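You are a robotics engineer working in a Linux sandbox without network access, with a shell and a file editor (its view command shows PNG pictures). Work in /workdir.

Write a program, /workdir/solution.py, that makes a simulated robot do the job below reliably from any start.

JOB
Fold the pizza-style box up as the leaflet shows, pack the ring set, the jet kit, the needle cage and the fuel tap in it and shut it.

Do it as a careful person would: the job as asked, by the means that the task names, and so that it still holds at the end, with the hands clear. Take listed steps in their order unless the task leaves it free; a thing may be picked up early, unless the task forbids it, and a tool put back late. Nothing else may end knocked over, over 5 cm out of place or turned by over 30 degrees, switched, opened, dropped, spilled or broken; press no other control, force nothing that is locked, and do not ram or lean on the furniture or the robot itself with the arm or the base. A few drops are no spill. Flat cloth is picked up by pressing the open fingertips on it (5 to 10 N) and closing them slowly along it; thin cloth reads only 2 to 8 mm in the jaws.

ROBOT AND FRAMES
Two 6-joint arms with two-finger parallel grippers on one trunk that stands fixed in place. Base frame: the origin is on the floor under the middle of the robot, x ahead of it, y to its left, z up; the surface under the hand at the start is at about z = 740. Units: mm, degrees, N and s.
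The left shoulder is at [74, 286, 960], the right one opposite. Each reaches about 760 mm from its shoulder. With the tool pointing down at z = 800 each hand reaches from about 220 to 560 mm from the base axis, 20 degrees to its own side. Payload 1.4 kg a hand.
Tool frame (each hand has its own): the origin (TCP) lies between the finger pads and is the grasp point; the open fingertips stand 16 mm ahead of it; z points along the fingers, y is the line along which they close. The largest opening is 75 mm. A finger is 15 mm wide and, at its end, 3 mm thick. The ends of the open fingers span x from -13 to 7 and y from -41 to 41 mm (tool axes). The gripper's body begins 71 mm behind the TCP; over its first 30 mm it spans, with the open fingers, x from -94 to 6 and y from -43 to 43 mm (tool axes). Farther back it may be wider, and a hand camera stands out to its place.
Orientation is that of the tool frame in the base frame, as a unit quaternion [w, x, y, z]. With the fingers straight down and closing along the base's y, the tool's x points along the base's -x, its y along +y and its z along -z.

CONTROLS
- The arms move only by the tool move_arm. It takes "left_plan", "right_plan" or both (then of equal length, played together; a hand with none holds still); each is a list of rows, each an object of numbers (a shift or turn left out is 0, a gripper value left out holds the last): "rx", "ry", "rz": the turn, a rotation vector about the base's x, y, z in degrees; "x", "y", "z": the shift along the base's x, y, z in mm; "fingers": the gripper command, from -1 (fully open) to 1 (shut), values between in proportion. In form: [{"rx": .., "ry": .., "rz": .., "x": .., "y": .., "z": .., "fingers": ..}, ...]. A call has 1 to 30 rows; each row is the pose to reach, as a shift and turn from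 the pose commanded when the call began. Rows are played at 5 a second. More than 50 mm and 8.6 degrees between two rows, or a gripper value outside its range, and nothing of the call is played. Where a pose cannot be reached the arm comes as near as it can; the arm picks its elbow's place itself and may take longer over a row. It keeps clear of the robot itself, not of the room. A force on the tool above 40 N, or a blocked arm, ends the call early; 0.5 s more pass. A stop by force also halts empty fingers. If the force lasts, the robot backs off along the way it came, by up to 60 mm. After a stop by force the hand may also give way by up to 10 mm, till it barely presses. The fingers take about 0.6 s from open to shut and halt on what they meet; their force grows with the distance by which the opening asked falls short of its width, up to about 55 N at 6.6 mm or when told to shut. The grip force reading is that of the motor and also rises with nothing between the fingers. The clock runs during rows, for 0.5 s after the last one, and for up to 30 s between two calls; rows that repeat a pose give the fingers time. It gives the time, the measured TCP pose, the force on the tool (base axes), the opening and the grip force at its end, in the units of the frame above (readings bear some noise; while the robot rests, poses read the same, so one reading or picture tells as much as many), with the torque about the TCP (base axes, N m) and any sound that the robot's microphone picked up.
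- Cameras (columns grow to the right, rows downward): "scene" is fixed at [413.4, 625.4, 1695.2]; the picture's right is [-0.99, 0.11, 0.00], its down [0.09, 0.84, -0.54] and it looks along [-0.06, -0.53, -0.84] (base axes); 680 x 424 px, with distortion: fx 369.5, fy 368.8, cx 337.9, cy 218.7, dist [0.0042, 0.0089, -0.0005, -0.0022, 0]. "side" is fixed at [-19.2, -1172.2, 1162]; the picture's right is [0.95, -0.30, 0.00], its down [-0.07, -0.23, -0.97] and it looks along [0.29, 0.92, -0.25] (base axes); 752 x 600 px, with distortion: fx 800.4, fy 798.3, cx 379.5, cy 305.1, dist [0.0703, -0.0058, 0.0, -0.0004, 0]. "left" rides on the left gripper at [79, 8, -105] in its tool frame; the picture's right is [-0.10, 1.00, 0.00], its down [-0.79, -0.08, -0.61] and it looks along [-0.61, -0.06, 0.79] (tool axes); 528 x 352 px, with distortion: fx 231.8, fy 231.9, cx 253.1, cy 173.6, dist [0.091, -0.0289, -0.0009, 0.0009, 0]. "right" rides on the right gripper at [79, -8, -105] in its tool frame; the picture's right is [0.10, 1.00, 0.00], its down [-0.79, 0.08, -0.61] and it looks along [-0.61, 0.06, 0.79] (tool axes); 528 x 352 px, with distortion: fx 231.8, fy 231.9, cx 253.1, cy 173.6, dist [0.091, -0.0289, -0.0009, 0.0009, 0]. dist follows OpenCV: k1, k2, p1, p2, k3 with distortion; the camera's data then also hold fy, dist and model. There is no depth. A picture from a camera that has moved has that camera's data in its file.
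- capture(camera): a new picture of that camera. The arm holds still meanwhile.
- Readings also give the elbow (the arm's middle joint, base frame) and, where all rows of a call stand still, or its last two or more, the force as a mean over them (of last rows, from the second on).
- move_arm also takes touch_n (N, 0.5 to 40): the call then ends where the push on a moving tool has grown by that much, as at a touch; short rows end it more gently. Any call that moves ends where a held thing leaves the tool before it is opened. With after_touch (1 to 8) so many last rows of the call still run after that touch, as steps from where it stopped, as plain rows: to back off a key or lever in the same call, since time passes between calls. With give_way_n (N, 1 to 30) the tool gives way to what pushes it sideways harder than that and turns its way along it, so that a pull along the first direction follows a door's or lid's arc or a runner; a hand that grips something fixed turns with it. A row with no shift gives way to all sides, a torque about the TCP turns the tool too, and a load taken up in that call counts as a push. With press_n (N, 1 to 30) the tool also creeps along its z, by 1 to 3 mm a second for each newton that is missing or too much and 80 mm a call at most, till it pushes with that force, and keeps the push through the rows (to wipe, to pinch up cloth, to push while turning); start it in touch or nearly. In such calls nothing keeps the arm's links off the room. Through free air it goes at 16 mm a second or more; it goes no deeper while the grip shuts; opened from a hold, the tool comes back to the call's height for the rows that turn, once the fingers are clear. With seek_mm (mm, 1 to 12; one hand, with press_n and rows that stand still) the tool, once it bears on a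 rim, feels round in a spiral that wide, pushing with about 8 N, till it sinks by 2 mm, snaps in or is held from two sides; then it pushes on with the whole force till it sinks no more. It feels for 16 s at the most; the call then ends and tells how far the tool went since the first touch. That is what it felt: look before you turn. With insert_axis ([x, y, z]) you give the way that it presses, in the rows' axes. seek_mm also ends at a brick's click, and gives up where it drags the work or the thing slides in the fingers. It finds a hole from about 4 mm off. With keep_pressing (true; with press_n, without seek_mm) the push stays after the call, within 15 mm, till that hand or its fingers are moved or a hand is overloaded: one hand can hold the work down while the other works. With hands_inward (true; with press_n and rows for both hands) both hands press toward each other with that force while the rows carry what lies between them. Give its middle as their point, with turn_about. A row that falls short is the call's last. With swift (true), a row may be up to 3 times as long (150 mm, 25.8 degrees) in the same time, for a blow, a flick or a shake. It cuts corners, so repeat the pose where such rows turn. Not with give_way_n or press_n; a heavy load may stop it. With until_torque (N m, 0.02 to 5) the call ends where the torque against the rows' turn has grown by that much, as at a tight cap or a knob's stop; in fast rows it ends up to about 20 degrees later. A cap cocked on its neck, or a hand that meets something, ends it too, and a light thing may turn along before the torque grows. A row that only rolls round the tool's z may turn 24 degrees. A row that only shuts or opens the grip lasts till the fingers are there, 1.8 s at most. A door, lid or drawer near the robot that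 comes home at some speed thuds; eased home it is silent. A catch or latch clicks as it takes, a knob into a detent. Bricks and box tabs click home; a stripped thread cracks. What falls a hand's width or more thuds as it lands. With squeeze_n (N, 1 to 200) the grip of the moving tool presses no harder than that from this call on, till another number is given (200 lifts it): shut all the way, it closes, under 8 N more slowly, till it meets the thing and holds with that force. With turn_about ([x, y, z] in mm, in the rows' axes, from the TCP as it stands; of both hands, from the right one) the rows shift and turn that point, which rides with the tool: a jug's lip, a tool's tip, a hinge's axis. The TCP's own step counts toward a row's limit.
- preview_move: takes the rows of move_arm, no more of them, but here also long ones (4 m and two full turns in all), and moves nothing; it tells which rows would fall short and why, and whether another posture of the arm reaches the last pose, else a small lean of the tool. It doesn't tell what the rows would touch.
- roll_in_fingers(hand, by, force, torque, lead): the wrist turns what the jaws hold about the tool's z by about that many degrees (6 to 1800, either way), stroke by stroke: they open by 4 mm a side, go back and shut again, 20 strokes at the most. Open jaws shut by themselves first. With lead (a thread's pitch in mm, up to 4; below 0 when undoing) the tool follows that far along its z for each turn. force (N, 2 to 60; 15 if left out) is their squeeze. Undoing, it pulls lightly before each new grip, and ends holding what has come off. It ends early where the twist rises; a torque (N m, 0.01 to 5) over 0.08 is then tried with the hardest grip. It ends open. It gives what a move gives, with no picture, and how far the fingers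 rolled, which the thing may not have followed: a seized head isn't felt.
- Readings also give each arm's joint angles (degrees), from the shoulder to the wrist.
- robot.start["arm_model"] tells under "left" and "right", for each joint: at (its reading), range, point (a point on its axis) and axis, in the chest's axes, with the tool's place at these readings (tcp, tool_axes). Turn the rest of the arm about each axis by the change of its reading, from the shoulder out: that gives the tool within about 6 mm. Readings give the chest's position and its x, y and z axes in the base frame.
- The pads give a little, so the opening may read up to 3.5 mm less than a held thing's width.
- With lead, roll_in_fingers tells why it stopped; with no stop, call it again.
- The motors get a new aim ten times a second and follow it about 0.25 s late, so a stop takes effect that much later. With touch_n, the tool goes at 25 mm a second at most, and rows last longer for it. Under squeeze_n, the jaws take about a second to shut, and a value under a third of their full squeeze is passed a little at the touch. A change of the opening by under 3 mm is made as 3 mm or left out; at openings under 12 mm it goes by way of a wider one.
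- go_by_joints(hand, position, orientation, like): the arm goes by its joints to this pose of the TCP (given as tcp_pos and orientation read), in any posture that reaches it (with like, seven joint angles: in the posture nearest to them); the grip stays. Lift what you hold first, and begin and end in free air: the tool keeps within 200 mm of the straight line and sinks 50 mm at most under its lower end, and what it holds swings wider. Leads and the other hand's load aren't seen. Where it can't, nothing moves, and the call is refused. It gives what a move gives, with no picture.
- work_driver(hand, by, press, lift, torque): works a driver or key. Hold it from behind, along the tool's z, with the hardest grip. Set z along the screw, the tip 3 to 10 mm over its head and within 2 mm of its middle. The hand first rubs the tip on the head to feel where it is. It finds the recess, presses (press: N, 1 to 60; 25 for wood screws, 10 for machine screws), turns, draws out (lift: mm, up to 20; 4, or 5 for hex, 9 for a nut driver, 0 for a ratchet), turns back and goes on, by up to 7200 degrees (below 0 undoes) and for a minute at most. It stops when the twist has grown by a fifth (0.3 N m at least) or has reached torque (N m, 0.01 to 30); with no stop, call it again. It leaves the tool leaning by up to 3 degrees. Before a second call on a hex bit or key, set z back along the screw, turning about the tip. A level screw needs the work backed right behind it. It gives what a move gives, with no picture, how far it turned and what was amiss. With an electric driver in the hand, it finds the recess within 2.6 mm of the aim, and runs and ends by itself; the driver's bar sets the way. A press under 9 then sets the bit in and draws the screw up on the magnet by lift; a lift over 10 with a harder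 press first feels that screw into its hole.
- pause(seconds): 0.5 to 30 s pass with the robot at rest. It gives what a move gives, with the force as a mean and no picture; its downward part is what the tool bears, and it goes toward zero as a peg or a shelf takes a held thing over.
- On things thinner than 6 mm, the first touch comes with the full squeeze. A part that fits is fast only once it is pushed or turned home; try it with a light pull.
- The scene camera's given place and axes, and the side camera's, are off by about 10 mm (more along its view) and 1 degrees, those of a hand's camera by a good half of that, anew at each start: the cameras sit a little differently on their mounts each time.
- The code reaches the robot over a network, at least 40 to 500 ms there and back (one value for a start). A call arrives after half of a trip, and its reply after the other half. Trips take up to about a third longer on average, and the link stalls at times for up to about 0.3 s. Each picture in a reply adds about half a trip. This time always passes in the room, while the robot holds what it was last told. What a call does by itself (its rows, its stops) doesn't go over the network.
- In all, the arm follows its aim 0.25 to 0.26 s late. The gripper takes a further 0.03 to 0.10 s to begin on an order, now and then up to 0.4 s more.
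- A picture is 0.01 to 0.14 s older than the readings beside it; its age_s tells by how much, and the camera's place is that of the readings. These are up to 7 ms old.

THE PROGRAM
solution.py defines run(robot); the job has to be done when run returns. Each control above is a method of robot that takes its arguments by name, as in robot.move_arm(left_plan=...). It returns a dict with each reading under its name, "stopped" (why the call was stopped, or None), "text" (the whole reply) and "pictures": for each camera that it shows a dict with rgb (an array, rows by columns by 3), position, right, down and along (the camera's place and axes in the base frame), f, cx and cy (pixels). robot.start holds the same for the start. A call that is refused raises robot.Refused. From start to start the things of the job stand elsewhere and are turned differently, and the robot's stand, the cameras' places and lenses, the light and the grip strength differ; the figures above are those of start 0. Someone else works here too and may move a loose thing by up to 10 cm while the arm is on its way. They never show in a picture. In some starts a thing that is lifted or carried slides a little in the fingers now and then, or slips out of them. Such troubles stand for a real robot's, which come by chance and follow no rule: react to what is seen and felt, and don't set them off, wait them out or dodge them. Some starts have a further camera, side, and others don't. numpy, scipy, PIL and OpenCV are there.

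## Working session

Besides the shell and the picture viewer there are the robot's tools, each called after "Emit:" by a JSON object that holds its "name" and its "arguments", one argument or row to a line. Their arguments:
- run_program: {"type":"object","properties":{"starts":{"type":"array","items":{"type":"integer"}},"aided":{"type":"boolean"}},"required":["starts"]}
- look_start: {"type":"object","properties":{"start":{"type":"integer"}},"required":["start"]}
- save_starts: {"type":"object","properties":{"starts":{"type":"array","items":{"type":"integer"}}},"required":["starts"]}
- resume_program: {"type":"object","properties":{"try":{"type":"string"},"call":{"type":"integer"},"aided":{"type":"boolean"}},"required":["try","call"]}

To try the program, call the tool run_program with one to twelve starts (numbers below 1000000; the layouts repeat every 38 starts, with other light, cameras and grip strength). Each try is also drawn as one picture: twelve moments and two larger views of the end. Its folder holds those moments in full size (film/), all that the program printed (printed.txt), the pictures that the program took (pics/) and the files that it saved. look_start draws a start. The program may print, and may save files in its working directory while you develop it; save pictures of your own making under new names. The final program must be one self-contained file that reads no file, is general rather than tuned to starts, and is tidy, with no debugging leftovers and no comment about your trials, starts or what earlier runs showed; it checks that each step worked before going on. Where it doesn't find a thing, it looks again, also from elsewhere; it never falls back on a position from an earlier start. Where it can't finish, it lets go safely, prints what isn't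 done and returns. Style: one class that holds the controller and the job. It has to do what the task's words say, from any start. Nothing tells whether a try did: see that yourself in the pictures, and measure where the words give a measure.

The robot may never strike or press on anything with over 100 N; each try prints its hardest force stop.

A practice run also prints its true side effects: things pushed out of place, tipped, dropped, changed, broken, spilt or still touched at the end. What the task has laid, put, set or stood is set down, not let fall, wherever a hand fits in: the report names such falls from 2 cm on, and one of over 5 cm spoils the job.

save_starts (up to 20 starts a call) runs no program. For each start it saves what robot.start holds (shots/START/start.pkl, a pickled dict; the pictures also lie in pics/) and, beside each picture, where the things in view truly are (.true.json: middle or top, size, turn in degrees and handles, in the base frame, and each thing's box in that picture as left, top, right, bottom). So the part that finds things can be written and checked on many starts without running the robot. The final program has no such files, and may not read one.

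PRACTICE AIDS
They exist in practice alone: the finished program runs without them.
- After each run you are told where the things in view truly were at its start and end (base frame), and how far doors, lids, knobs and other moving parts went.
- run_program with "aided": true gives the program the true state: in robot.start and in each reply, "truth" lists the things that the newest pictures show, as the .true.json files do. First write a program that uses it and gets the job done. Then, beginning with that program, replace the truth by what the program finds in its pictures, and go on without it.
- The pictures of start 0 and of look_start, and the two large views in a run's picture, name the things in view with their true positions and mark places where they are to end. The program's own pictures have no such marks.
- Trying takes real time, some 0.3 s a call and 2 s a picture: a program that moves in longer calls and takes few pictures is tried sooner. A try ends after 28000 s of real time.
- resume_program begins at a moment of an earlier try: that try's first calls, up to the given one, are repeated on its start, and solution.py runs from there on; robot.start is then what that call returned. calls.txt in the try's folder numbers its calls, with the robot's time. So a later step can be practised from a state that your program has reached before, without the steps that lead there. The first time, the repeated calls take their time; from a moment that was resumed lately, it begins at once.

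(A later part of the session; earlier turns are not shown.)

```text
truly, parts that move: pizza-style box left side turns from 90 (shut) to 0 (open) degrees: 0 at the start, 0 to 136.7 on the way, 89.6 at the end; pizza-style box left back ear turns from 90 (shut) to 0 (open) degrees: 0 at the start, -4.1 to 166.1 on the way, 89.6 at the end; pizza-style box left front ear turns from 90 (shut) to 0 (open) degrees: -0 at the start, -4.1 to 142.7 on the way, 89.6 at the end; pizza-style box left lid wing turns from 90 (shut) to 0 (open) degrees: 0 at the start, 0 to 166.3 on the way, 89.1 at the end; pizza-style box back wall turns from 90 (shut) to 0 (open) degrees: -0 at the start, -0.7 to 90.5 on the way, 87.5 at the end; pizza-style box front wall turns from 90 (shut) to 0 (open) degrees: -0 at the start, -0.2 to 90.7 on the way, 89.4 at the end; pizza-style box wall top turns from 90 (shut) to 0 (open) degrees: -0 at the start, -0.2 to 92.3 on the way, 89.9 at the end; pizza-style box lid turns from 90 (shut) to 0 (open) degrees: 0 at the start, -1.2 to 94 on the way, 92.7 at the end

start 334: the program ran to its end; ended at 1426 s after 735 calls; force stops 1, the hardest at 40 N; side effects: none; picture: runs/089_start334/film.png
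truly, at the start (base frame, mm): pizza-style box middle [430.0, 302.0, 741.0], turned -38.0 degrees; ring set middle [414.0, -66.0, 749.0], turned 65.0 degrees; pizza-style box inside top [431.0, 303.0, 743.0], turned -38.0 degrees; jet kit middle [441.0, -192.0, 750.0], turned -136.0 degrees; needle cage middle [506.0, -18.0, 750.0], turned 1.0 degrees; fuel tap middle [252.0, -172.0, 750.0], turned -22.0 degrees; pizza-style box inner wall middle [326.0, 166.0, 741.0], turned to 0.0 degrees (shut 90.0, open 0.0); pizza-style box wall top middle [343.0, 188.0, 741.0], turned to -0.0 degrees (shut 90.0, open 0.0); pizza-style box front wall middle [360.0, 210.0, 741.0], turned to -0.0 degrees (shut 90.0, open 0.0); pizza-style box left front ear middle [271.0, 277.0, 741.0], turned to -0.0 degrees (shut 90.0, open 0.0); pizza-style box right front ear middle [447.0, 141.0, 741.0], turned to -0.0 degrees (shut 90.0, open 0.0); pizza-style box left side middle [342.0, 370.0, 741.0], turned to 0.0 degrees (shut 90.0, open 0.0); pizza-style box right side middle [519.0, 234.0, 741.0], turned to 0.0 degrees (shut 90.0, open 0.0); pizza-style box back wall middle [501.0, 394.0, 741.0], turned to -0.0 degrees (shut 90.0, open 0.0); pizza-style box left back ear middle [413.0, 461.0, 741.0], turned to 0.0 degrees (shut 90.0, open 0.0); pizza-style box right back ear middle [589.0, 326.0, 741.0], turned to 0.0 degrees (shut 90.0, open 0.0)
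truly, at the end (base frame, mm): pizza-style box middle [388.0, -1.0, 741.0], turned -9.0 degrees; ring set middle [364.0, 49.0, 752.0], turned 82.0 degrees; pizza-style box inside top [388.0, 1.0, 743.0], turned -9.0 degrees; jet kit middle [351.0, -22.0, 753.0], turned -102.0 degrees; needle cage middle [436.0, 43.0, 753.0], turned 81.0 degrees; fuel tap middle [604.0, -235.0, 750.0], turned -85.0 degrees; pizza-style box lid flap middle [430.0, 265.0, 889.0], turned to 65.6 degrees (shut 90.0, open 0.0); pizza-style box left lid wing middle [336.0, 204.0, 836.0], turned to 87.2 degrees (shut 90.0, open 0.0); pizza-style box lid middle [420.0, 200.0, 819.0], turned to 3.4 degrees (shut 90.0, open 0.0); pizza-style box right lid wing middle [500.0, 179.0, 836.0], turned to 88.1 degrees (shut 90.0, open 0.0); pizza-style box left back ear middle [343.0, 96.0, 766.0], turned to 89.3 degrees (shut 90.0, open 0.0); pizza-style box back wall middle [406.0, 110.0, 755.0], turned to 32.4 degrees (shut 90.0, open 0.0); pizza-style box wall top middle [374.0, -88.0, 791.0], turned to 89.5 degrees (shut 90.0, open 0.0); pizza-style box front wall middle [374.0, -92.0, 766.0], turned to 89.4 degrees (shut 90.0, open 0.0); pizza-style box left front ear middle [317.0, -79.0, 766.0], turned to 89.6 degrees (shut 90.0, open 0.0); pizza-style box inner wall middle [375.0, -84.0, 766.0], turned to 89.6 degrees (shut 90.0, open 0.0)
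truly, parts that move: pizza-style box inner wall turns from 90 (shut) to 0 (open) degrees: 0 at the start, -0.1 to 123.4 on the way, 89.6 at the end; pizza-style box wall top turns from 90 (shut) to 0 (open) degrees: -0 at the start, -0.2 to 91.5 on the way, 89.5 at the end; pizza-style box front wall turns from 90 (shut) to 0 (open) degrees: -0 at the start, -0.2 to 90.7 on the way, 89.4 at the end; pizza-style box left front ear turns from 90 (shut) to 0 (open) degrees: -0 at the start, -7.4 to 141.9 on the way, 89.6 at the end; pizza-style box right front ear turns from 90 (shut) to 0 (open) degrees: -0 at the start, -4.4 to 142.7 on the way, 89.6 at the end; pizza-style box left side turns from 90 (shut) to 0 (open) degrees: 0 at the start, 0 to 138.3 on the way, 89.2 at the end; pizza-style box right side turns from 90 (shut) to 0 (open) degrees: 0 at the start, 0 to 135.4 on the way, 89.2 at the end; pizza-style box back wall turns from 90 (shut) to 0 (open) degrees: -0 at the start, -0.5 to 90.5 on the way, 32.4 at the end

start 335: the program ran to its end; ended at 955 s after 407 calls; force stops 2, the hardest at 40 N; side effects: none; picture: runs/089_start335/film.png
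truly, at the start (base frame, mm): pizza-style box middle [459.0, 40.0, 741.0], turned -1.0 degrees; ring set middle [318.0, -157.0, 749.0], turned 159.0 degrees; pizza-style box inside top [459.0, 42.0, 743.0], turned -1.0 degrees; jet kit middle [325.0, -270.0, 750.0], turned -98.0 degrees; needle cage middle [510.0, -236.0, 750.0], turned -80.0 degrees; fuel tap middle [606.0, -178.0, 750.0], turned 25.0 degrees; pizza-style box left side middle [348.0, 43.0, 741.0], turned to 0.0 degrees (shut 90.0, open 0.0); pizza-style box left back ear middle [351.0, 158.0, 741.0], turned to 0.0 degrees (shut 90.0, open 0.0); pizza-style box left front ear middle [345.0, -75.0, 741.0], turned to -0.0 degrees (shut 90.0, open 0.0); pizza-style box front wall middle [456.0, -76.0, 741.0], turned to -0.0 degrees (shut 90.0, open 0.0); pizza-style box back wall middle [462.0, 156.0, 741.0], turned to -0.0 degrees (shut 90.0, open 0.0); pizza-style box wall top middle [456.0, -104.0, 741.0], turned to -0.0 degrees (shut 90.0, open 0.0); pizza-style box inner wall middle [455.0, -132.0, 741.0], turned to 0.0 degrees (shut 90.0, open 0.0); pizza-style box left lid wing middle [364.0, 273.0, 741.0], turned to 0.0 degrees (shut 90.0, open 0.0); pizza-style box lid middle [465.0, 267.0, 741.0], turned to 0.0 degrees (shut 90.0, open 0.0); pizza-style box right side middle [570.0, 37.0, 741.0], turned to 0.0 degrees (shut 90.0, open 0.0)
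truly, at the end (base frame, mm): pizza-style box middle [375.0, -3.0, 741.0], turned -10.0 degrees; ring set middle [356.0, 47.0, 752.0], turned 80.0 degrees; pizza-style box inside top [376.0, -1.0, 743.0], turned -10.0 degrees; jet kit middle [337.0, -19.0, 753.0], turned -100.0 degrees; needle cage middle [422.0, 38.0, 753.0], turned 80.0 degrees; fuel tap middle [407.0, -28.0, 753.0], turned 79.0 degrees; pizza-style box left back ear middle [333.0, 95.0, 766.0], turned to 89.6 degrees (shut 90.0, open 0.0); pizza-style box back wall middle [392.0, 88.0, 766.0], turned to 88.1 degrees (shut 90.0, open 0.0); pizza-style box wall top middle [359.0, -90.0, 791.0], turned to 88.3 degrees (shut 90.0, open 0.0); pizza-style box front wall middle [359.0, -93.0, 766.0], turned to 89.4 degrees (shut 90.0, open 0.0); pizza-style box left front ear middle [303.0, -80.0, 766.0], turned to 89.6 degrees (shut 90.0, open 0.0); pizza-style box inner wall middle [360.0, -86.0, 767.0], turned to 90.9 degrees (shut 90.0, open 0.0); pizza-style box lid flap middle [361.0, -82.0, 764.0], turned to 85.8 degrees (shut 90.0, open 0.0); pizza-style box right back ear middle [449.0, 74.0, 766.0], turned to 89.5 degrees (shut 90.0, open 0.0); pizza-style box left lid wing middle [295.0, 16.0, 768.0], turned to 88.4 degrees (shut 90.0, open 0.0); pizza-style box left side middle [290.0, 13.0, 766.0], turned to 89.6 degrees (shut 90.0, open 0.0)
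truly, parts that move: pizza-style box left side turns from 90 (shut) to 0 (open) degrees: 0 at the start, 0 to 137.2 on the way, 89.6 at the end; pizza-style box left back ear turns from 90 (shut) to 0 (open) degrees: 0 at the start, -5 to 164.9 on the way, 89.6 at the end; pizza-style box left front ear turns from 90 (shut) to 0 (open) degrees: -0 at the start, -5 to 142 on the way, 89.6 at the end; pizza-style box front wall turns from 90 (shut) to 0 (open) degrees: -0 at the start, -0.2 to 93.3 on the way, 89.4 at the end; pizza-style box back wall turns from 90 (shut) to 0 (open) degrees: -0 at the start, -1.3 to 90.5 on the way, 88.1 at the end; pizza-style box wall top turns from 90 (shut) to 0 (open) degrees: -0 at the start, -0 to 92 on the way, 88.3 at the end; pizza-style box inner wall turns from 90 (shut) to 0 (open) degrees: 0 at the start, -0.5 to 124.3 on the way, 90.9 at the end; pizza-style box left lid wing turns from 90 (shut) to 0 (open) degrees: 0 at the start, 0 to 165.4 on the way, 88.4 at the end

start 336: the program ran to its end; ended at 844 s after 395 calls; force stops 0; side effects: none; picture: runs/089_start336/film.png
truly, at the start (base frame, mm): pizza-style box middle [439.0, 99.0, 741.0], turned -1.0 degrees; ring set middle [398.0, -167.0, 749.0], turned 32.0 degrees; pizza-style box inside top [439.0, 101.0, 743.0], turned -1.0 degrees; jet kit middle [302.0, -185.0, 750.0], turned 103.0 degrees; needle cage middle [348.0, -308.0, 750.0], turned -58.0 degrees; fuel tap middle [545.0, -175.0, 750.0], turned 80.0 degrees; pizza-style box left side middle [327.0, 100.0, 741.0], turned to 0.0 degrees (shut 90.0, open 0.0); pizza-style box left front ear middle [326.0, -17.0, 741.0], turned to -0.0 degrees (shut 90.0,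 open 0.0); pizza-style box inner wall middle [437.0, -72.0, 741.0], turned to 0.0 degrees (shut 90.0, open 0.0); pizza-style box wall top middle [437.0, -45.0, 741.0], turned to -0.0 degrees (shut 90.0, open 0.0); pizza-style box left back ear middle [329.0, 216.0, 741.0], turned to 0.0 degrees (shut 90.0, open 0.0); pizza-style box front wall middle [437.0, -17.0, 741.0], turned to -0.0 degrees (shut 90.0, open 0.0); pizza-style box back wall middle [440.0, 215.0, 741.0], turned to -0.0 degrees (shut 90.0, open 0.0); pizza-style box right front ear middle [548.0, -20.0, 741.0], turned to -0.0 degrees (shut 90.0, open 0.0); pizza-style box right side middle [550.0, 98.0, 741.0], turned to 0.0 degrees (shut 90.0, open 0.0); pizza-style box left lid wing middle [340.0, 331.0, 741.0], turned to 0.0 degrees (shut 90.0, open 0.0)
truly, at the end (base frame, mm): pizza-style box middle [374.0, 7.0, 741.0], turned -8.0 degrees; ring set middle [349.0, 57.0, 752.0], turned 82.0 degrees; pizza-style box inside top [374.0, 9.0, 743.0], turned -8.0 degrees; jet kit middle [335.0, -12.0, 753.0], turned 82.0 degrees; needle cage middle [419.0, 54.0, 753.0], turned 82.0 degrees; fuel tap middle [404.0, -14.0, 753.0], turned 82.0 degrees; pizza-style box left back ear middle [327.0, 102.0, 766.0], turned to 90.6 degrees (shut 90.0, open 0.0); pizza-style box back wall middle [386.0, 98.0, 766.0], turned to 89.9 degrees (shut 90.0, open 0.0); pizza-style box wall top middle [362.0, -80.0, 791.0], turned to 90.2 degrees (shut 90.0, open 0.0); pizza-style box front wall middle [361.0, -84.0, 766.0], turned to 89.4 degrees (shut 90.0, open 0.0); pizza-style box left front ear middle [305.0, -73.0, 766.0], turned to 89.6 degrees (shut 90.0, open 0.0); pizza-style box inner wall middle [362.0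, -77.0, 766.0], turned to 88.9 degrees (shut 90.0, open 0.0); pizza-style box lid flap middle [363.0, -73.0, 764.0], turned to 87.9 degrees (shut 90.0, open 0.0); pizza-style box right front ear middle [419.0, -88.0, 766.0], turned to 89.6 degrees (shut 90.0, open 0.0); pizza-style box right back ear middle [444.0, 87.0, 766.0], turned to 89.6 degrees (shut 90.0, open 0.0); pizza-style box left lid wing middle [292.0, 21.0, 768.0], turned to 87.9 degrees (shut 90.0, open 0.0)
truly, parts that move: pizza-style box left side turns from 90 (shut) to 0 (open) degrees: 0 at the start, 0 to 138.2 on the way, 89.6 at the end; pizza-style box left front ear turns from 90 (shut) to 0 (open) degrees: -0 at the start, -7.2 to 142.4 on the way, 89.6 at the end; pizza-style box inner wall turns from 90 (shut) to 0 (open) degrees: 0 at the start, -0.2 to 123.9 on the way, 88.9 at the end; pizza-style box wall top turns from 90 (shut) to 0 (open) degrees: -0 at the start, -0 to 92.1 on the way, 90.2 at the end; pizza-style box left back ear turns from 90 (shut) to 0 (open) degrees: 0 at the start, -7.2 to 165.7 on the way, 90.6 at the end; pizza-style box front wall turns from 90 (shut) to 0 (open) degrees: -0 at the start, -0.2 to 90.7 on the way, 89.4 at the end; pizza-style box back wall turns from 90 (shut) to 0 (open) degrees: -0 at the start, -0.7 to 90.6 on the way, 89.9 at the end; pizza-style box right front ear turns from 90 (shut) to 0 (open) degrees: -0 at the start, -12.5 to 142 on the way, 89.6 at the end

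start 337: the program ran to its end; ended at 912 s after 374 calls; force stops 2, the hardest at 40 N; side effects: none; picture: runs/089_start337/film.png
truly, at the start (base frame, mm): pizza-style box middle [430.0, 81.0, 741.0], turned 29.0 degrees; ring set middle [313.0, -223.0, 749.0], turned 175.0 degrees; pizza-style box inside top [429.0, 82.0, 743.0], turned 29.0 degrees; jet kit middle [303.0, -118.0, 750.0], turned -169.0 degrees; needle cage middle [373.0, -310.0, 750.0], turned -8.0 degrees; fuel tap middle [405.0, -142.0, 750.0], turned 0.0 degrees; pizza-style box left side middle [333.0, 26.0, 741.0], turned to 0.0 degrees (shut 90.0, open 0.0); pizza-style box left back ear middle [277.0, 127.0, 741.0], turned to 0.0 degrees (shut 90.0, open 0.0); pizza-style box left front ear middle [391.0, -76.0, 741.0], turned to -0.0 degrees (shut 90.0, open 0.0); pizza-style box back wall middle [373.0, 182.0, 741.0], turned to -0.0 degrees (shut 90.0, open 0.0); pizza-style box left lid wing middle [229.0, 232.0, 741.0], turned to 0.0 degrees (shut 90.0, open 0.0); pizza-style box front wall middle [487.0, -21.0, 741.0], turned to -0.0 degrees (shut 90.0, open 0.0); pizza-style box wall top middle [500.0, -45.0, 741.0], turned to -0.0 degrees (shut 90.0, open 0.0); pizza-style box inner wall middle [514.0, -69.0, 741.0], turned to 0.0 degrees (shut 90.0, open 0.0); pizza-style box lid middle [319.0, 279.0, 741.0], turned to 0.0 degrees (shut 90.0, open 0.0); pizza-style box right side middle [527.0, 135.0, 741.0], turned to 0.0 degrees (shut 90.0, open 0.0)
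truly, at the end (base frame, mm): pizza-style box middle [377.0, 11.0, 741.0], turned -4.0 degrees; ring set middle [350.0, 58.0, 752.0], turned -93.0 degrees; pizza-style box inside top [377.0, 13.0, 743.0], turned -4.0 degrees; jet kit middle [343.0, -9.0, 753.0], turned -94.0 degrees; fuel tap middle [410.0, -14.0, 753.0], turned 86.0 degrees; pizza-style box left back ear middle [323.0, 103.0, 766.0], turned to 89.8 degrees (shut 90.0, open 0.0); pizza-style box wall top middle [371.0, -77.0, 791.0], turned to 89.6 degrees (shut 90.0, open 0.0); pizza-style box back wall middle [383.0, 104.0, 766.0], turned to 87.4 degrees (shut 90.0, open 0.0); pizza-style box left front ear middle [314.0, -74.0, 766.0], turned to 89.6 degrees (shut 90.0, open 0.0); pizza-style box front wall middle [371.0, -81.0, 766.0], turned to 89.4 degrees (shut 90.0, open 0.0); pizza-style box inner wall middle [372.0, -73.0, 766.0], turned to 89.6 degrees (shut 90.0, open 0.0); pizza-style box lid flap middle [372.0, -69.0, 772.0], turned to 87.6 degrees (shut 90.0, open 0.0); pizza-style box right front ear middle [429.0, -81.0, 766.0], turned to 89.6 degrees (shut 90.0, open 0.0); pizza-style box right back ear middle [441.0, 96.0, 766.0], turned to 89.4 degrees (shut 90.0, open 0.0); pizza-style box left lid wing middle [296.0, 20.0, 772.0], turned to 90.9 degrees (shut 90.0, open 0.0); pizza-style box lid middle [377.0, 18.0, 791.0], turned to 92.0 degrees (shut 90.0, open 0.0)
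truly, parts that move: pizza-style box left side turns from 90 (shut) to 0 (open) degrees: 0 at the start, -0.1 to 138 on the way, 89.6 at the end; pizza-style box left back ear turns from 90 (shut) to 0 (open) degrees: 0 at the start, -5.4 to 165.3 on the way, 89.8 at the end; pizza-style box left front ear turns from 90 (shut) to 0 (open) degrees: -0 at the start, -5.4 to 142.4 on the way, 89.6 at the end; pizza-style box back wall turns from 90 (shut) to 0 (open) degrees: -0 at the start, -2.1 to 90.6 on the way, 87.4 at the end; pizza-style box left lid wing turns from 90 (shut) to 0 (open) degrees: 0 at the start, 0 to 165.3 on the way, 90.9 at the end; pizza-style box front wall turns from 90 (shut) to 0 (open) degrees: -0 at the start, -0.2 to 91.9 on the way, 89.4 at the end; pizza-style box wall top turns from 90 (shut) to 0 (open) degrees: -0 at the start, -0 to 91.9 on the way, 89.6 at the end; pizza-style box inner wall turns from 90 (shut) to 0 (open) degrees: 0 at the start, -0.1 to 123.1 on the way, 89.6 at the end

start 338: the program ran to its end; ended at 1007 s after 435 calls; force stops 3, the hardest at 40 N; side effects: none; picture: runs/089_start338/film.png
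truly, at the start (base frame, mm): pizza-style box middle [460.0, 61.0, 741.0], turned 33.0 degrees; ring set middle [275.0, -185.0, 749.0], turned 163.0 degrees; pizza-style box inside top [459.0, 63.0, 743.0], turned 33.0 degrees; jet kit middle [561.0, -240.0, 750.0], turned 62.0 degrees; needle cage middle [406.0, -170.0, 750.0], turned -88.0 degrees; fuel tap middle [413.0, -259.0, 750.0], turned 109.0 degrees; pizza-style box left back ear middle [304.0, 97.0, 741.0], turned to 0.0 degrees (shut 90.0, open 0.0); pizza-style box left side middle [368.0, 0.0, 741.0], turned to 0.0 degrees (shut 90.0, open 0.0); pizza-style box left lid wing middle [249.0, 198.0, 741.0], turned to 0.0 degrees (shut 90.0, open 0.0); pizza-style box back wall middle [396.0, 158.0, 741.0], turned to -0.0 degrees (shut 90.0, open 0.0); pizza-style box left front ear middle [432.0, -98.0, 741.0], turned to -0.0 degrees (shut 90.0, open 0.0); pizza-style box lid middle [335.0, 251.0, 741.0], turned to 0.0 degrees (shut 90.0, open 0.0); pizza-style box front wall middle [524.0, -36.0, 741.0], turned to -0.0 degrees (shut 90.0, open 0.0); pizza-style box right back ear middle [489.0, 219.0, 741.0], turned to 0.0 degrees (shut 90.0, open 0.0); pizza-style box wall top middle [540.0, -59.0, 741.0], turned to -0.0 degrees (shut 90.0, open 0.0); pizza-style box right side middle [553.0, 122.0, 741.0], turned to 0.0 degrees (shut 90.0, open 0.0)
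truly, at the end (base frame, mm): pizza-style box middle [380.0, 4.0, 741.0], turned -7.0 degrees; ring set middle [358.0, 50.0, 752.0], turned 173.0 degrees; pizza-style box inside top [380.0, 6.0, 743.0], turned -7.0 degrees; jet kit middle [344.0, -12.0, 753.0], turned 83.0 degrees; needle cage middle [425.0, 50.0, 753.0], turned -98.0 degrees; fuel tap middle [413.0, -22.0, 753.0], turned -99.0 degrees; pizza-style box left back ear middle [332.0, 99.0, 766.0], turned to 89.4 degrees (shut 90.0, open 0.0); pizza-style box wall top middle [369.0, -84.0, 791.0], turned to 87.9 degrees (shut 90.0, open 0.0); pizza-style box back wall middle [391.0, 96.0, 766.0], turned to 87.3 degrees (shut 90.0, open 0.0); pizza-style box front wall middle [369.0, -87.0, 766.0], turned to 89.4 degrees (shut 90.0, open 0.0); pizza-style box left front ear middle [312.0, -76.0, 766.0], turned to 89.6 degrees (shut 90.0, open 0.0); pizza-style box inner wall middle [370.0, -80.0, 767.0], turned to 91.3 degrees (shut 90.0, open 0.0); pizza-style box lid flap middle [370.0, -75.0, 775.0], turned to 88.2 degrees (shut 90.0, open 0.0); pizza-style box right front ear middle [427.0, -90.0, 766.0], turned to 89.6 degrees (shut 90.0, open 0.0); pizza-style box right back ear middle [450.0, 85.0, 766.0], turned to 89.4 degrees (shut 90.0, open 0.0); pizza-style box left lid wing middle [298.0, 18.0, 774.0], turned to 87.8 degrees (shut 90.0, open 0.0)
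truly, parts that move: pizza-style box left back ear turns from 90 (shut) to 0 (open) degrees: 0 at the start, -3.3 to 165 on the way, 89.4 at the end; pizza-style box left side turns from 90 (shut) to 0 (open) degrees: 0 at the start, 0 to 136 on the way, 89.6 at the end; pizza-style box left lid wing turns from 90 (shut) to 0 (open) degrees: 0 at the start, 0 to 163.8 on the way, 87.8 at the end; pizza-style box back wall turns from 90 (shut) to 0 (open) degrees: -0 at the start, -1 to 90.6 on the way, 87.3 at the end; pizza-style box left front ear turns from 90 (shut) to 0 (open) degrees: -0 at the start, -3.3 to 142.4 on the way, 89.6 at the end; pizza-style box lid turns from 90 (shut) to 0 (open) degrees: 0 at the start, -1.2 to 93.2 on the way, 91.1 at the end; pizza-style box front wall turns from 90 (shut) to 0 (open) degrees: -0 at the start, -0.2 to 90.7 on the way, 89.4 at the end; pizza-style box right back ear turns from 90 (shut) to 0 (open) degrees: 0 at the start, -0.9 to 152.9 on the way, 89.4 at the end

start 339: the program ran to its end; ended at 883 s after 421 calls; force stops 3, the hardest at 40 N; side effects: none; picture: runs/089_start339/film.png
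truly, at the start (base frame, mm): pizza-style box middle [356.0, 168.0, 741.0], turned 4.0 degrees; ring set middle [359.0, -121.0, 749.0], turned -162.0 degrees; pizza-style box inside top [356.0, 169.0, 743.0], turned 4.0 degrees; jet kit middle [325.0, -262.0, 750.0], turned -63.0 degrees; needle cage middle [466.0, -78.0, 750.0], turned 52.0 degrees; fuel tap middle [249.0, -165.0, 750.0], turned 92.0 degrees; pizza-style box front wall middle [364.0, 52.0, 741.0], turned to -0.0 degrees (shut 90.0, open 0.0); pizza-style box wall top middle [366.0, 24.0, 741.0], turned to -0.0 degrees (shut 90.0, open 0.0); pizza-style box left front ear middle [254.0, 43.0, 741.0], turned to -0.0 degrees (shut 90.0, open 0.0); pizza-style box left side middle [245.0, 160.0, 741.0], turned to 0.0 degrees (shut 90.0, open 0.0); pizza-style box inner wall middle [368.0, -3.0, 741.0], turned to 0.0 degrees (shut 90.0, open 0.0); pizza-style box right front ear middle [475.0, 59.0, 741.0], turned to -0.0 degrees (shut 90.0, open 0.0); pizza-style box right side middle [467.0, 176.0, 741.0], turned to 0.0 degrees (shut 90.0, open 0.0); pizza-style box back wall middle [348.0, 284.0, 741.0], turned to -0.0 degrees (shut 90.0, open 0.0); pizza-style box left back ear middle [237.0, 275.0, 741.0], turned to 0.0 degrees (shut 90.0, open 0.0); pizza-style box right back ear middle [458.0, 291.0, 741.0], turned to 0.0 degrees (shut 90.0, open 0.0)
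truly, at the end (base frame, mm): pizza-style box middle [375.0, 1.0, 741.0], turned -8.0 degrees; ring set middle [350.0, 48.0, 752.0], turned -98.0 degrees; pizza-style box inside top [375.0, 3.0, 743.0], turned -8.0 degrees; needle cage middle [419.0, 43.0, 753.0], turned 82.0 degrees; pizza-style box left back ear middle [328.0, 96.0, 766.0], turned to 92.4 degrees (shut 90.0, open 0.0); pizza-style box wall top middle [362.0, -86.0, 791.0], turned to 89.5 degrees (shut 90.0, open 0.0); pizza-style box back wall middle [388.0, 92.0, 766.0], turned to 89.8 degrees (shut 90.0, open 0.0); pizza-style box front wall middle [362.0, -90.0, 766.0], turned to 89.4 degrees (shut 90.0, open 0.0); pizza-style box left front ear middle [306.0, -78.0, 766.0], turned to 89.6 degrees (shut 90.0, open 0.0); pizza-style box inner wall middle [363.0, -83.0, 766.0], turned to 89.7 degrees (shut 90.0, open 0.0); pizza-style box lid flap middle [364.0, -79.0, 764.0], turned to 87.7 degrees (shut 90.0, open 0.0); pizza-style box right front ear middle [419.0, -94.0, 766.0], turned to 89.6 degrees (shut 90.0, open 0.0); pizza-style box right back ear middle [446.0, 79.0, 766.0], turned to 92.4 degrees (shut 90.0, open 0.0); leaflet middle [654.0, 244.0, 873.0], turned -92.0 degrees; pizza-style box left lid wing middle [293.0, 15.0, 768.0], turned to 87.9 degrees (shut 90.0, open 0.0); pizza-style box left side middle [289.0, 13.0, 766.0], turned to 89.6 degrees (shut 90.0, open 0.0)
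truly, parts that move: pizza-style box front wall turns from 90 (shut) to 0 (open) degrees: -0 at the start, -0.2 to 90.7 on the way, 89.4 at the end; pizza-style box wall top turns from 90 (shut) to 0 (open) degrees: -0 at the start, -0.1 to 92 on the way, 89.5 at the end; pizza-style box left front ear turns from 90 (shut) to 0 (open) degrees: -0 at the start, -5.3 to 142 on the way, 89.6 at the end; pizza-style box left side turns from 90 (shut) to 0 (open) degrees: 0 at the start, 0 to 137.3 on the way, 89.6 at the end; pizza-style box inner wall turns from 90 (shut) to 0 (open) degrees: 0 at the start, -0.3 to 123.6 on the way, 89.7 at the end; pizza-style box right front ear turns from 90 (shut) to 0 (open) degrees: -0 at the start, -1.5 to 142.1 on the way, 89.6 at the end; pizza-style box right side turns from 90 (shut) to 0 (open) degrees: 0 at the start, 0 to 134.4 on the way, 89.6 at the end; pizza-style box back wall turns from 90 (shut) to 0 (open) degrees: -0 at the start, -0.5 to 90.6 on the way, 89.8 at the end

start 340: the program ran to its end; ended at 857 s after 405 calls; force stops 2, the hardest at 40 N; side effects: none; picture: runs/089_start340/film.png
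truly, at the start (base frame, mm): pizza-style box middle [416.0, 170.0, 741.0], turned -25.0 degrees; ring set middle [491.0, -210.0, 749.0], turned -138.0 degrees; pizza-style box inside top [417.0, 171.0, 743.0], turned -25.0 degrees; jet kit middle [544.0, -69.0, 750.0], turned -16.0 degrees; needle cage middle [309.0, -179.0, 750.0], turned -165.0 degrees; fuel tap middle [599.0, -275.0, 750.0], turned 119.0 degrees; pizza-style box front wall middle [367.0, 64.0, 741.0], turned to -0.0 degrees (shut 90.0, open 0.0); pizza-style box wall top middle [355.0, 39.0, 741.0], turned to -0.0 degrees (shut 90.0, open 0.0); pizza-style box left front ear middle [266.0, 110.0, 741.0], turned to -0.0 degrees (shut 90.0, open 0.0); pizza-style box inner wall middle [344.0, 14.0, 741.0], turned to 0.0 degrees (shut 90.0, open 0.0); pizza-style box left side middle [316.0, 217.0, 741.0], turned to 0.0 degrees (shut 90.0, open 0.0); pizza-style box right front ear middle [467.0, 16.0, 741.0], turned to -0.0 degrees (shut 90.0, open 0.0); pizza-style box right side middle [517.0, 123.0, 741.0], turned to 0.0 degrees (shut 90.0, open 0.0); pizza-style box back wall middle [465.0, 275.0, 741.0], turned to -0.0 degrees (shut 90.0, open 0.0); pizza-style box left back ear middle [365.0, 322.0, 741.0], turned to 0.0 degrees (shut 90.0, open 0.0); pizza-style box right back ear middle [566.0, 228.0, 741.0], turned to 0.0 degrees (shut 90.0, open 0.0)
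truly, at the end (base frame, mm): pizza-style box middle [380.0, 5.0, 741.0], turned -8.0 degrees; ring set middle [358.0, 55.0, 752.0], turned -98.0 degrees; pizza-style box inside top [380.0, 7.0, 743.0], turned -8.0 degrees; jet kit middle [345.0, -16.0, 753.0], turned 83.0 degrees; needle cage middle [425.0, 49.0, 753.0], turned -95.0 degrees; fuel tap middle [414.0, -16.0, 753.0], turned 82.0 degrees; pizza-style box left back ear middle [333.0, 100.0, 766.0], turned to 90.3 degrees (shut 90.0, open 0.0); pizza-style box wall top middle [369.0, -82.0, 791.0], turned to 87.8 degrees (shut 90.0, open 0.0); pizza-style box back wall middle [392.0, 96.0, 766.0], turned to 90.3 degrees (shut 90.0, open 0.0); pizza-style box front wall middle [368.0, -86.0, 766.0], turned to 89.4 degrees (shut 90.0, open 0.0); pizza-style box left front ear middle [312.0, -75.0, 766.0], turned to 89.6 degrees (shut 90.0, open 0.0); pizza-style box inner wall middle [369.0, -79.0, 767.0], turned to 91.3 degrees (shut 90.0, open 0.0); pizza-style box lid flap middle [370.0, -75.0, 764.0], turned to 88.3 degrees (shut 90.0, open 0.0); pizza-style box right front ear middle [426.0, -90.0, 766.0], turned to 89.6 degrees (shut 90.0, open 0.0); pizza-style box right back ear middle [451.0, 85.0, 766.0], turned to 89.8 degrees (shut 90.0, open 0.0); pizza-style box left lid wing middle [299.0, 18.0, 768.0], turned to 87.9 degrees (shut 90.0, open 0.0)
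truly, parts that move: pizza-style box front wall turns from 90 (shut) to 0 (open) degrees: -0 at the start, -0.2 to 90.7 on the way, 89.4 at the end; pizza-style box wall top turns from 90 (shut) to 0 (open) degrees: -0 at the start, -0.1 to 91.4 on the way, 87.8 at the end; pizza-style box left front ear turns from 90 (shut) to 0 (open) degrees: -0 at the start, -0.8 to 142.6 on the way, 89.6 at the end; pizza-style box inner wall turns from 90 (shut) to 0 (open) degrees: 0 at the start, -0.2 to 124.8 on the way, 91.3 at the end; pizza-style box left side turns from 90 (shut) to 0 (open) degrees: 0 at the start, 0 to 134.6 on the way, 89.5 at the end; pizza-style box right front ear turns from 90 (shut) to 0 (open) degrees: -0 at the start, -3.3 to 142.3 on the way, 89.6 at the end; pizza-style box right side turns from 90 (shut) to 0 (open) degrees: 0 at the start, 0 to 135 on the way, 89.6 at the end; pizza-style box back wall turns from 90 (shut) to 0 (open) degrees: -0 at the start, -0.6 to 90.5 on the way, 90.3 at the end

start 304: the program ran to its end; ended at 890 s after 413 calls; force stops 2, the hardest at 40 N; side effects: none; picture: runs/089_start304/film.png
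truly, at the start (base frame, mm): pizza-style box middle [382.0, 156.0, 741.0], turned 14.0 degrees; ring set middle [478.0, -282.0, 749.0], turned 56.0 degrees; pizza-style box inside top [382.0, 158.0, 743.0], turned 14.0 degrees; jet kit middle [285.0, -356.0, 750.0], turned 175.0 degrees; needle cage middle [336.0, -114.0, 750.0], turned -149.0 degrees; fuel tap middle [522.0, -169.0, 750.0], turned 100.0 degrees; pizza-style box left side middle [274.0, 129.0, 741.0], turned to 0.0 degrees (shut 90.0, open 0.0); pizza-style box left front ear middle [303.0, 15.0, 741.0], turned to -0.0 degrees (shut 90.0, open 0.0); pizza-style box front wall middle [410.0, 43.0, 741.0], turned to -0.0 degrees (shut 90.0, open 0.0); pizza-style box wall top middle [417.0, 16.0, 741.0], turned to -0.0 degrees (shut 90.0, open 0.0); pizza-style box inner wall middle [424.0, -10.0, 741.0], turned to 0.0 degrees (shut 90.0, open 0.0); pizza-style box left back ear middle [246.0, 241.0, 741.0], turned to 0.0 degrees (shut 90.0, open 0.0); pizza-style box back wall middle [354.0, 269.0, 741.0], turned to -0.0 degrees (shut 90.0, open 0.0); pizza-style box right side middle [490.0, 183.0, 741.0], turned to 0.0 degrees (shut 90.0, open 0.0); pizza-style box right front ear middle [518.0, 69.0, 741.0], turned to -0.0 degrees (shut 90.0, open 0.0); pizza-style box right back ear middle [461.0, 295.0, 741.0], turned to 0.0 degrees (shut 90.0, open 0.0)
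truly, at the end (base frame, mm): pizza-style box middle [377.0, 13.0, 741.0], turned -7.0 degrees; ring set middle [349.0, 63.0, 752.0], turned 174.0 degrees; pizza-style box inside top [377.0, 15.0, 743.0], turned -7.0 degrees; jet kit middle [340.0, -8.0, 753.0], turned -97.0 degrees; needle cage middle [416.0, 53.0, 753.0], turned -96.0 degrees; fuel tap middle [407.0, -11.0, 753.0], turned 82.0 degrees; pizza-style box left back ear middle [329.0, 108.0, 766.0], turned to 89.4 degrees (shut 90.0, open 0.0); pizza-style box back wall middle [388.0, 105.0, 766.0], turned to 87.4 degrees (shut 90.0, open 0.0); pizza-style box wall top middle [366.0, -75.0, 791.0], turned to 89.5 degrees (shut 90.0, open 0.0); pizza-style box front wall middle [366.0, -78.0, 766.0], turned to 89.4 degrees (shut 90.0, open 0.0); pizza-style box left front ear middle [309.0, -68.0, 766.0], turned to 89.6 degrees (shut 90.0, open 0.0); pizza-style box inner wall middle [366.0, -71.0, 766.0], turned to 89.6 degrees (shut 90.0, open 0.0); pizza-style box lid flap middle [367.0, -66.0, 772.0], turned to 87.4 degrees (shut 90.0, open 0.0); pizza-style box right front ear middle [423.0, -81.0, 766.0], turned to 89.6 degrees (shut 90.0, open 0.0); pizza-style box right back ear middle [446.0, 94.0, 766.0], turned to 89.4 degrees (shut 90.0, open 0.0); pizza-style box left lid wing middle [295.0, 27.0, 772.0], turned to 88.9 degrees (shut 90.0, open 0.0)
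truly, parts that move: pizza-style box left side turns from 90 (shut) to 0 (open) degrees: 0 at the start, 0 to 137.2 on the way, 89.6 at the end; pizza-style box left front ear turns from 90 (shut) to 0 (open) degrees: -0 at the start, -5 to 142.8 on the way, 89.6 at the end; pizza-style box front wall turns from 90 (shut) to 0 (open) degrees: -0 at the start, -0.2 to 90.7 on the way, 89.4 at the end; pizza-style box wall top turns from 90 (shut) to 0 (open) degrees: -0 at the start, -0.1 to 92 on the way, 89.5 at the end; pizza-style box inner wall turns from 90 (shut) to 0 (open) degrees: 0 at the start, 0 to 124.7 on the way, 89.6 at the end; pizza-style box left back ear turns from 90 (shut) to 0 (open) degrees: 0 at the start, -5 to 165.4 on the way, 89.4 at the end; pizza-style box back wall turns from 90 (shut) to 0 (open) degrees: -0 at the start, -0.6 to 90.5 on the way, 87.4 at the end; pizza-style box right side turns from 90 (shut) to 0 (open) degrees: 0 at the start, 0 to 139 on the way, 89.6 at the end

start 307: the program ran to its end; ended at 889 s after 383 calls; force stops 1, the hardest at 40 N; side effects: none; picture: runs/089_start307/film.png
truly, at the start (base frame, mm): pizza-style box middle [387.0, 59.0, 741.0], turned 18.0 degrees; ring set middle [549.0, -201.0, 749.0], turned 53.0 degrees; pizza-style box inside top [386.0, 60.0, 743.0], turned 18.0 degrees; jet kit middle [442.0, -275.0, 750.0], turned -79.0 degrees; needle cage middle [357.0, -241.0, 750.0], turned -58.0 degrees; fuel tap middle [695.0, -167.0, 750.0], turned 169.0 degrees; pizza-style box left side middle [281.0, 24.0, 741.0], turned to 0.0 degrees (shut 90.0, open 0.0); pizza-style box left back ear middle [245.0, 135.0, 741.0], turned to 0.0 degrees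 (shut 90.0, open 0.0); pizza-style box left front ear middle [317.0, -87.0, 741.0], turned to -0.0 degrees (shut 90.0, open 0.0); pizza-style box back wall middle [351.0, 169.0, 741.0], turned to -0.0 degrees (shut 90.0, open 0.0); pizza-style box front wall middle [423.0, -52.0, 741.0], turned to -0.0 degrees (shut 90.0, open 0.0); pizza-style box wall top middle [431.0, -78.0, 741.0], turned to -0.0 degrees (shut 90.0, open 0.0); pizza-style box left lid wing middle [219.0, 247.0, 741.0], turned to 0.0 degrees (shut 90.0, open 0.0); pizza-style box inner wall middle [440.0, -104.0, 741.0], turned to -0.0 degrees (shut 90.0, open 0.0); pizza-style box right side middle [492.0, 93.0, 741.0], turned to -0.0 degrees (shut 90.0, open 0.0); pizza-style box lid middle [316.0, 275.0, 741.0], turned to -0.0 degrees (shut 90.0, open 0.0)
truly, at the end (base frame, mm): pizza-style box middle [383.0, 12.0, 741.0], turned -7.0 degrees; ring set middle [360.0, 56.0, 752.0], turned -7.0 degrees; pizza-style box inside top [383.0, 13.0, 743.0], turned -7.0 degrees; jet kit middle [348.0, -10.0, 753.0], turned 83.0 degrees; needle cage middle [426.0, 53.0, 753.0], turned 81.0 degrees; fuel tap middle [415.0, -12.0, 753.0], turned -98.0 degrees; pizza-style box left back ear middle [335.0, 106.0, 766.0], turned to 89.4 degrees (shut 90.0, open 0.0); pizza-style box wall top middle [373.0, -76.0, 791.0], turned to 89.2 degrees (shut 90.0, open 0.0); pizza-style box back wall middle [394.0, 104.0, 766.0], turned to 87.4 degrees (shut 90.0, open 0.0); pizza-style box front wall middle [372.0, -80.0, 766.0], turned to 89.4 degrees (shut 90.0, open 0.0); pizza-style box left front ear middle [316.0, -70.0, 766.0], turned to 89.6 degrees (shut 90.0, open 0.0); pizza-style box inner wall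 middle [373.0, -73.0, 766.0], turned to 89.9 degrees (shut 90.0, open 0.0); pizza-style box lid flap middle [374.0, -68.0, 772.0], turned to 87.5 degrees (shut 90.0, open 0.0); pizza-style box right front ear middle [430.0, -83.0, 766.0], turned to 89.6 degrees (shut 90.0, open 0.0); pizza-style box right back ear middle [452.0, 93.0, 766.0], turned to 89.4 degrees (shut 90.0, open 0.0); pizza-style box left lid wing middle [302.0, 25.0, 772.0], turned to 88.6 degrees (shut 90.0, open 0.0)
truly, parts that move: pizza-style box left side turns from 90 (shut) to 0 (open) degrees: 0 at the start, 0 to 136 on the way, 89.6 at the end; pizza-style box left back ear turns from 90 (shut) to 0 (open) degrees: 0 at the start, -2.8 to 164.7 on the way, 89.4 at the end; pizza-style box left front ear turns from 90 (shut) to 0 (open) degrees: -0 at the start, -2.8 to 142.4 on the way, 89.6 at the end; pizza-style box back wall turns from 90 (shut) to 0 (open) degrees: -0 at the start, -1.2 to 90.5 on the way, 87.4 at the end; pizza-style box front wall turns from 90 (shut) to 0 (open) degrees: -0 at the start, -0.2 to 91.5 on the way, 89.4 at the end; pizza-style box wall top turns from 90 (shut) to 0 (open) degrees: -0 at the start, -0.3 to 91.4 on the way, 89.2 at the end; pizza-style box left lid wing turns from 90 (shut) to 0 (open) degrees: 0 at the start, 0 to 164.1 on the way, 88.6 at the end; pizza-style box inner wall turns from 90 (shut) to 0 (open) degrees: -0 at the start, -0.1 to 123.8 on the way, 89.9 at the end
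```

```bash
cd /workdir; L=runs/089_start331/log.txt; grep -n "MARK\|FAIL\|CRASH\|END" $L | cut -c1-200; sed -n '/MARK pack_parts/,$p' $L | cut -c1-230 | head -70
```

```text
4:MARK survey call 6 6s 22:52:55 [443. 231. 21.]
46:MARK clear_way call 51 93s 22:54:44 [443. 231. 21.]
131:MARK fold_sides call 117 267s 22:58:47 [354. -68. 9.] LS=74 RS=74
151:MARK turn_front_ears call 136 321s 23:00:13 [355. -69. 9.] LS=75 RS=74 LFE=74 RFE=74
223:MARK fold_front call 203 452s 23:03:55 [374. -60. 9.] LS=90 RS=90 LFE=90 RFE=90 FW=89 WT=90 IW=89
260:MARK turn_back_ears call 243 540s 23:06:20 [382. 79. -7.] LS=89 RS=89 LFE=90 RFE=90 LBE=91 RBE=86 FW=89 WT=90 IW=89
330:MARK fold_wings call 296 683s 23:09:51 [360. 67. -1.] LS=89 RS=89 LFE=90 RFE=90 LBE=90 RBE=86 FW=89 WT=90 IW=89 LW=90 RW=82 FL=82
356:MARK lift_lid call 322 738s 23:11:13 [370. 3. -8.] LS=89 RS=89 LFE=90 RFE=90 LBE=90 RBE=86 FW=89 WT=90 IW=90 BW=90 LW=90 RW=82 FL=65
411:MARK pack_parts call 381 847s 23:13:26 [370. 3. -8.] LS=89 RS=89 LFE=90 RFE=90 LBE=90 RBE=86 FW=89 WT=90 IW=90 BW=32 LW=90 RW=82 FL=65
445:FAIL shut shut the lid
503:FAIL shut shut the lid
504:END FAIL shut
507:MARK retire call 468 1037s 23:17:58 [374. -50. -10.] LS=89 RS=89 LFE=90 RFE=90 LBE=91 RBE=86 FW=89 WT=85 IW=94 BW=44 LID=20 LW=90 RW=76 FL=76
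MARK pack_parts call 381 847s 23:13:26 [370. 3. -8.] LS=89 RS=89 LFE=90 RFE=90 LBE=90 RBE=86 FW=89 WT=90 IW=90 BW=32 LW=90 RW=82 FL=65
382 849s travel l:[1 346 34] e[1 -1 0] a[0 0 0] F[-9 -6 3] w0/41 D5 |
383 850s get_behind l:[-1 302 28] e[-1 0 -1] a[0 0 -1] F[9 5 -4] w0/40 D11 |
384 855s travel r:[-3 -128 55] e[-3 0 -1] a[0 1 0] F[0 0 3] w0/39 D4 |
385 look r 0.63 d [3. -1. 0.] boxerr [6. 10. 1.] RW~88(82) |
386 856s lower_lid r:[-2 -107 48] e[-2 2 1] a[0 0 0] F[-5 -2 3] w0/39 D9 |
387 860s lower_lid l:[1 73 125] e[1 3 3] a[0 0 0] F[0 2 -3] w0/40 D10 | BW=90 LID=23
388 863s lower_lid l:[4 80 89] e[4 9 20] a[-3 1 1] F[-5 11 9] w75/0 D27 | 372 -3 -9 ring[351 48 752 -99 0] jet [335 -28 753 80 0] need[416 38 753 -99 0] fuel[403 -30 753 -99 0] LBE=92 RBE=92 LID=41
389 865s lower_lid r:[1 -114 78] e[1 3 2] a[0 0 0] F[-6 -4 1] w0/39 D5 | 370 -14 -9 ring[348 37 752 -99 0] jet [332 -39 753 80 0] need[414 26 753 -99 0] fuel[400 -42 753 -100 0] LBE=94 RBE=93 WT=89 IW=90
390 868s unclamp l:[-1 212 195] e[-1 4 -4] a[0 0 0] F[-6 -2 -3] w75/0 D2 | LID=20 FL=66
391 870s travel r:[1 -115 169] e[1 1 4] a[0 0 0] F[0 -2 -3] w40/0 D8 | RW=80
392 look r 0.47 d [-3. 8. 3.] boxerr [9. 22. 2.] LID~6(20) RW~87(80) |
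393 875s travel l:[-5 355 31] e[-5 7 -3] a[1 2 0] F[-6 -6 3] w0/35 D8 | LBE=91 RBE=86
394 876s get_behind l:[-3 301 30] e[-3 -2 1] a[0 0 -1] F[4 2 -3] w0/36 D10 | BW=44
395 878s travel r:[-1 -129 54] e[-1 -2 -1] a[0 0 0] F[0 0 3] w0/40 D5 |
396 look r 0.48 d [13. 11. -4.] boxerr [-10. 14. -0.] BW~61(44) LID~8(19) |
397 881s lower_lid r:[-2 -109 47] e[-2 1 1] a[0 0 0] F[3 0 -2] w0/40 D5 |
398 884s lower_lid l:[-1 76 116] e[-1 0 3] a[-1 0 0] F[-1 1 -3] w0/36 D10 | BW=88 LID=28
399 887s lower_lid l:[5 84 85] e[5 12 16] a[-1 0 1] F[-5 10 9] w74/0 D25 | 372 -22 -10 ring[351 30 752 -100 0] jet [334 -47 753 79 0] need[417 18 753 -101 0] fuel[401 -51 753 -100 0] LBE=93 RBE=92 BW=91 LID=41
400 889s lower_lid r:[-1 -115 77] e[-1 2 0] a[0 0 0] F[-6 -3 1] w0/39 D3 | 368 -36 -10 ring[347 17 752 -100 0] jet [330 -61 753 79 0] need[413 5 753 -100 0] fuel[398 -64 753 -100 0]
401 892s unclamp l:[1 211 201] e[1 3 2] a[0 0 0] F[1 0 -3] w75/0 D9 | 367 -38 -10 ring[347 14 752 -100 0] need[412 2 753 -100 0] LID=20
402 894s travel r:[0 -114 168] e[0 1 3] a[0 0 0] F[-2 -2 -4] w40/0 D8 |
403 look r 0.46 d [-8. 12. 3.] boxerr [5. 27. 1.] LID~26(20) RW~87(79) |
404 899s travel l:[0 353 32] e[0 5 -2] a[1 0 1] F[-9 -7 3] w0/35 D6 | LBE=91 RBE=86
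405 900s get_behind l:[1 302 28] e[1 -1 -1] a[0 0 -1] F[8 6 -5] w0/36 D10 | BW=44
406 903s travel r:[-1 -130 53] e[-1 -3 -3] a[0 0 0] F[1 0 3] w0/40 D4 |
407 look r 0.53 d [3. 12. -2.] boxerr [-1. 13. 0.] BW~49(44) RW~87(79) |
408 905s lower_lid r:[1 -111 45] e[1 -1 -1] a[0 0 0] F[0 -1 3] w0/40 D8 |
409 909s lower_lid l:[2 82 108] e[2 1 4] a[-1 -1 0] F[0 1 -3] w0/36 D9 | 367 -40 -10 jet [329 -65 753 79 0] fuel[397 -68 753 -100 0] BW=85 LID=27
410 911s lower_lid l:[5 85 83] e[5 13 14] a[-1 0 1] F[-6 11 8] w75/0 D25 | 369 -46 -11 ring[349 7 752 -101 0] jet [330 -70 753 78 0] need[414 -6 753 -102 0] fuel[398 -75 753 -101 0] RBE=91 BW=91 LID=41
411 913s lower_lid r:[1 -115 78] e[1 2 1] a[1 0 0] F[-6 -3 1] w0/40 D3 | 365 -59 -11 ring[345 -6 752 -101 0] jet [326 -84 753 79 0] need[410 -19 753 -101 0] fuel[394 -88 753 -101 0] LBE=93 WT=87 IW=92
412 916s unclamp l:[0 211 200] e[0 3 1] a[0 0 0] F[-1 0 -4] w75/0 D13 | 365 -61 -11 LID=20
413 918s travel r:[2 -116 168] e[2 0 3] a[0 -1 0] F[0 -1 -4] w40/0 D8 | RW=78
414 look r 0.46 d [-6. 12. 2.] boxerr [8. 26. 1.] LID~12(20) RW~87(78) |
FAIL shut shut the lid
415 922s travel l:[-171 226 258] e[-2 0 0] a[0 0 0] F[6 0 3] w75/0 D5 |
416 924s travel r:[-72 -228 264] e[1 -1 3] a[0 0 0] F[-2 1 -4] w40/0 D6 | LBE=91
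418 look l 0.77 d [0. 14. 6.] boxerr [7. 17. 2.] RW~87(78) |
418 look r 0.72 d [1. 1. -1.] boxerr [8. 15. 1.] RW~83(78) |
418 look l 0.73 d [-5. 10. 6.] boxerr [7. 18. 1.] LID~16(20) RW~87(78) |
418 look r 0.70 d [-2. 3. -1.] boxerr [11. 13. 1.] LID~15(20) RW~84(78) |
choose move the box 92 39.1 left left side 0 1
419 929s travel r:[-15 -359 190] e[-4 2 0] a[0 1 -2] F[1 0 3] w40/0 D8 | BW=44
420 934s travel l:[-91 0 89] e[-2 1 -2] a[0 0 -1] F[0 -1 2] w34/0 D9 | RBE=86
421 look l 0.73 d [-0. 7. -8.] boxerr [7. 13. 1.] |
422 936s take_wall l:[-87 0 57] e[1 0 1] a[-1 0 0] F[-1 -1 3] w34/0 D13 |
424 941s slide l:[-91 55 55] e[-1 -2 -1] a[0 1 0] F[2 -6 5] w2/31 D10 | 374 -6 -10 ring[353 47 752 -100 0] jet [336 -31 753 79 0] need[419 35 753 -101 0] fuel[404 -34 753 -100 0]
426 944s slide l:[-85 1 113] e[2 0 4] a[-1 0 0] F[-1 0 -2] w30/0 D10 |
427 look l 0.82 d [-1. 1. 1.] boxerr [5. 11. 1.] |
428 951s travel l:[-1 351 32] e[-1 3 -2] a[0 1 0] F[-6 -3 2] w0/39 D9 |
429 952s get_behind l:[-1 301 28] e[-1 -1 -1] a[0 0 0] F[-3 -2 3] w0/38 D10 |
430 955s travel r:[-2 -127 54] e[-2 1 -2] a[0 0 0] F[1 -1 2] w0/41 D5 |
431 look r 0.61 d [-3. -1. -1.] boxerr [9. 11. 2.] |
432 957s lower_lid r:[2 -107 48] e[2 2 2] a[0 -1 0] F[-3 -2 3] w0/40 D5 |
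433 961s lower_lid l:[0 70 126] e[0 -1 5] a[-1 0 0] F[0 0 -4] w0/38 D9 | BW=88 LID=31
434 964s lower_lid l:[4 80 94] e[4 8 25] a[-3 0 1] F[-7 9 11] w75/0 D32 | 377 -11 -11 ring[356 42 752 -100 0] jet [338 -37 753 79 0] need[422 29 753 -101 0] fuel[406 -40 753 -100 0] LBE=92 RBE=92 BW=91 LID=42
435 965s lower_lid r:[1 -115 77] e[1 2 0] a[1 0 0] F[-7 -3 0] w0/40 D4 | 377 -23 -10 ring[355 29 752 -100 0] jet [338 -49 753 80 0] need[421 18 753 -100 0] fuel[406 -51 753 -100 0]
436 968s unclamp l:[3 210 200] e[3 2 1] a[0 -1 0] F[-8 -1 -3] w75/0 D6 | LID=21 FL=68
437 970s travel r:[0 -116 168] e[0 0 3] a[0 -1 0] F[-2 -2 -2] w40/0 D9 |
438 look r 0.51 d [-5. 6. 1.] boxerr [6. 25. 2.] LID~10(21) |
439 975s travel l:[1 352 31] e[1 5 -3] a[0 -1 0] F[-6 -5 2] w0/40 D6 | LID=18 FL=76
440 976s get_behind l:[-2 300 27] e[-2 -2 -2] a[0 0 0] F[1 0 3] w0/40 D9 |
441 979s travel r:[-1 -128 52] e[-1 -1 -3] a[0 0 0] F[-1 1 3] w0/40 D4 |
442 look r 0.40 LOST d [0. 0. 0.] boxerr [5. 25. 2.] LID~10(18) FL~70(76) |
443 981s let_go l:[2 306 70] e[2 3 1] a[0 -1 0] F[6 4 -3] w0/40 D8 |
444 984s travel l:[-159 198 260] e[3 -1 1] a[0 -1 0] F[6 0 3] w0/40 D2 | LBE=91
445 988s travel r:[-88 -264 261] e[0 -1 1] a[0 0 0] F[-1 -1 -3] w0/40 D7 | BW=36
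447 look l 0.62 d [-5. 7. 4.] boxerr [8. 21. 2.] BW~56(36) LID~10(18) FL~70(76) |
447 look r 0.61 d [2. 10. 0.] boxerr [6. 8. 2.] BW~56(36) LID~11(18) FL~70(76) |
447 look l 0.64 d [-23. 1. 3.] boxerr [6. 13. 2.] BW~56(36) LID~10(18) FL~70(76) |
```

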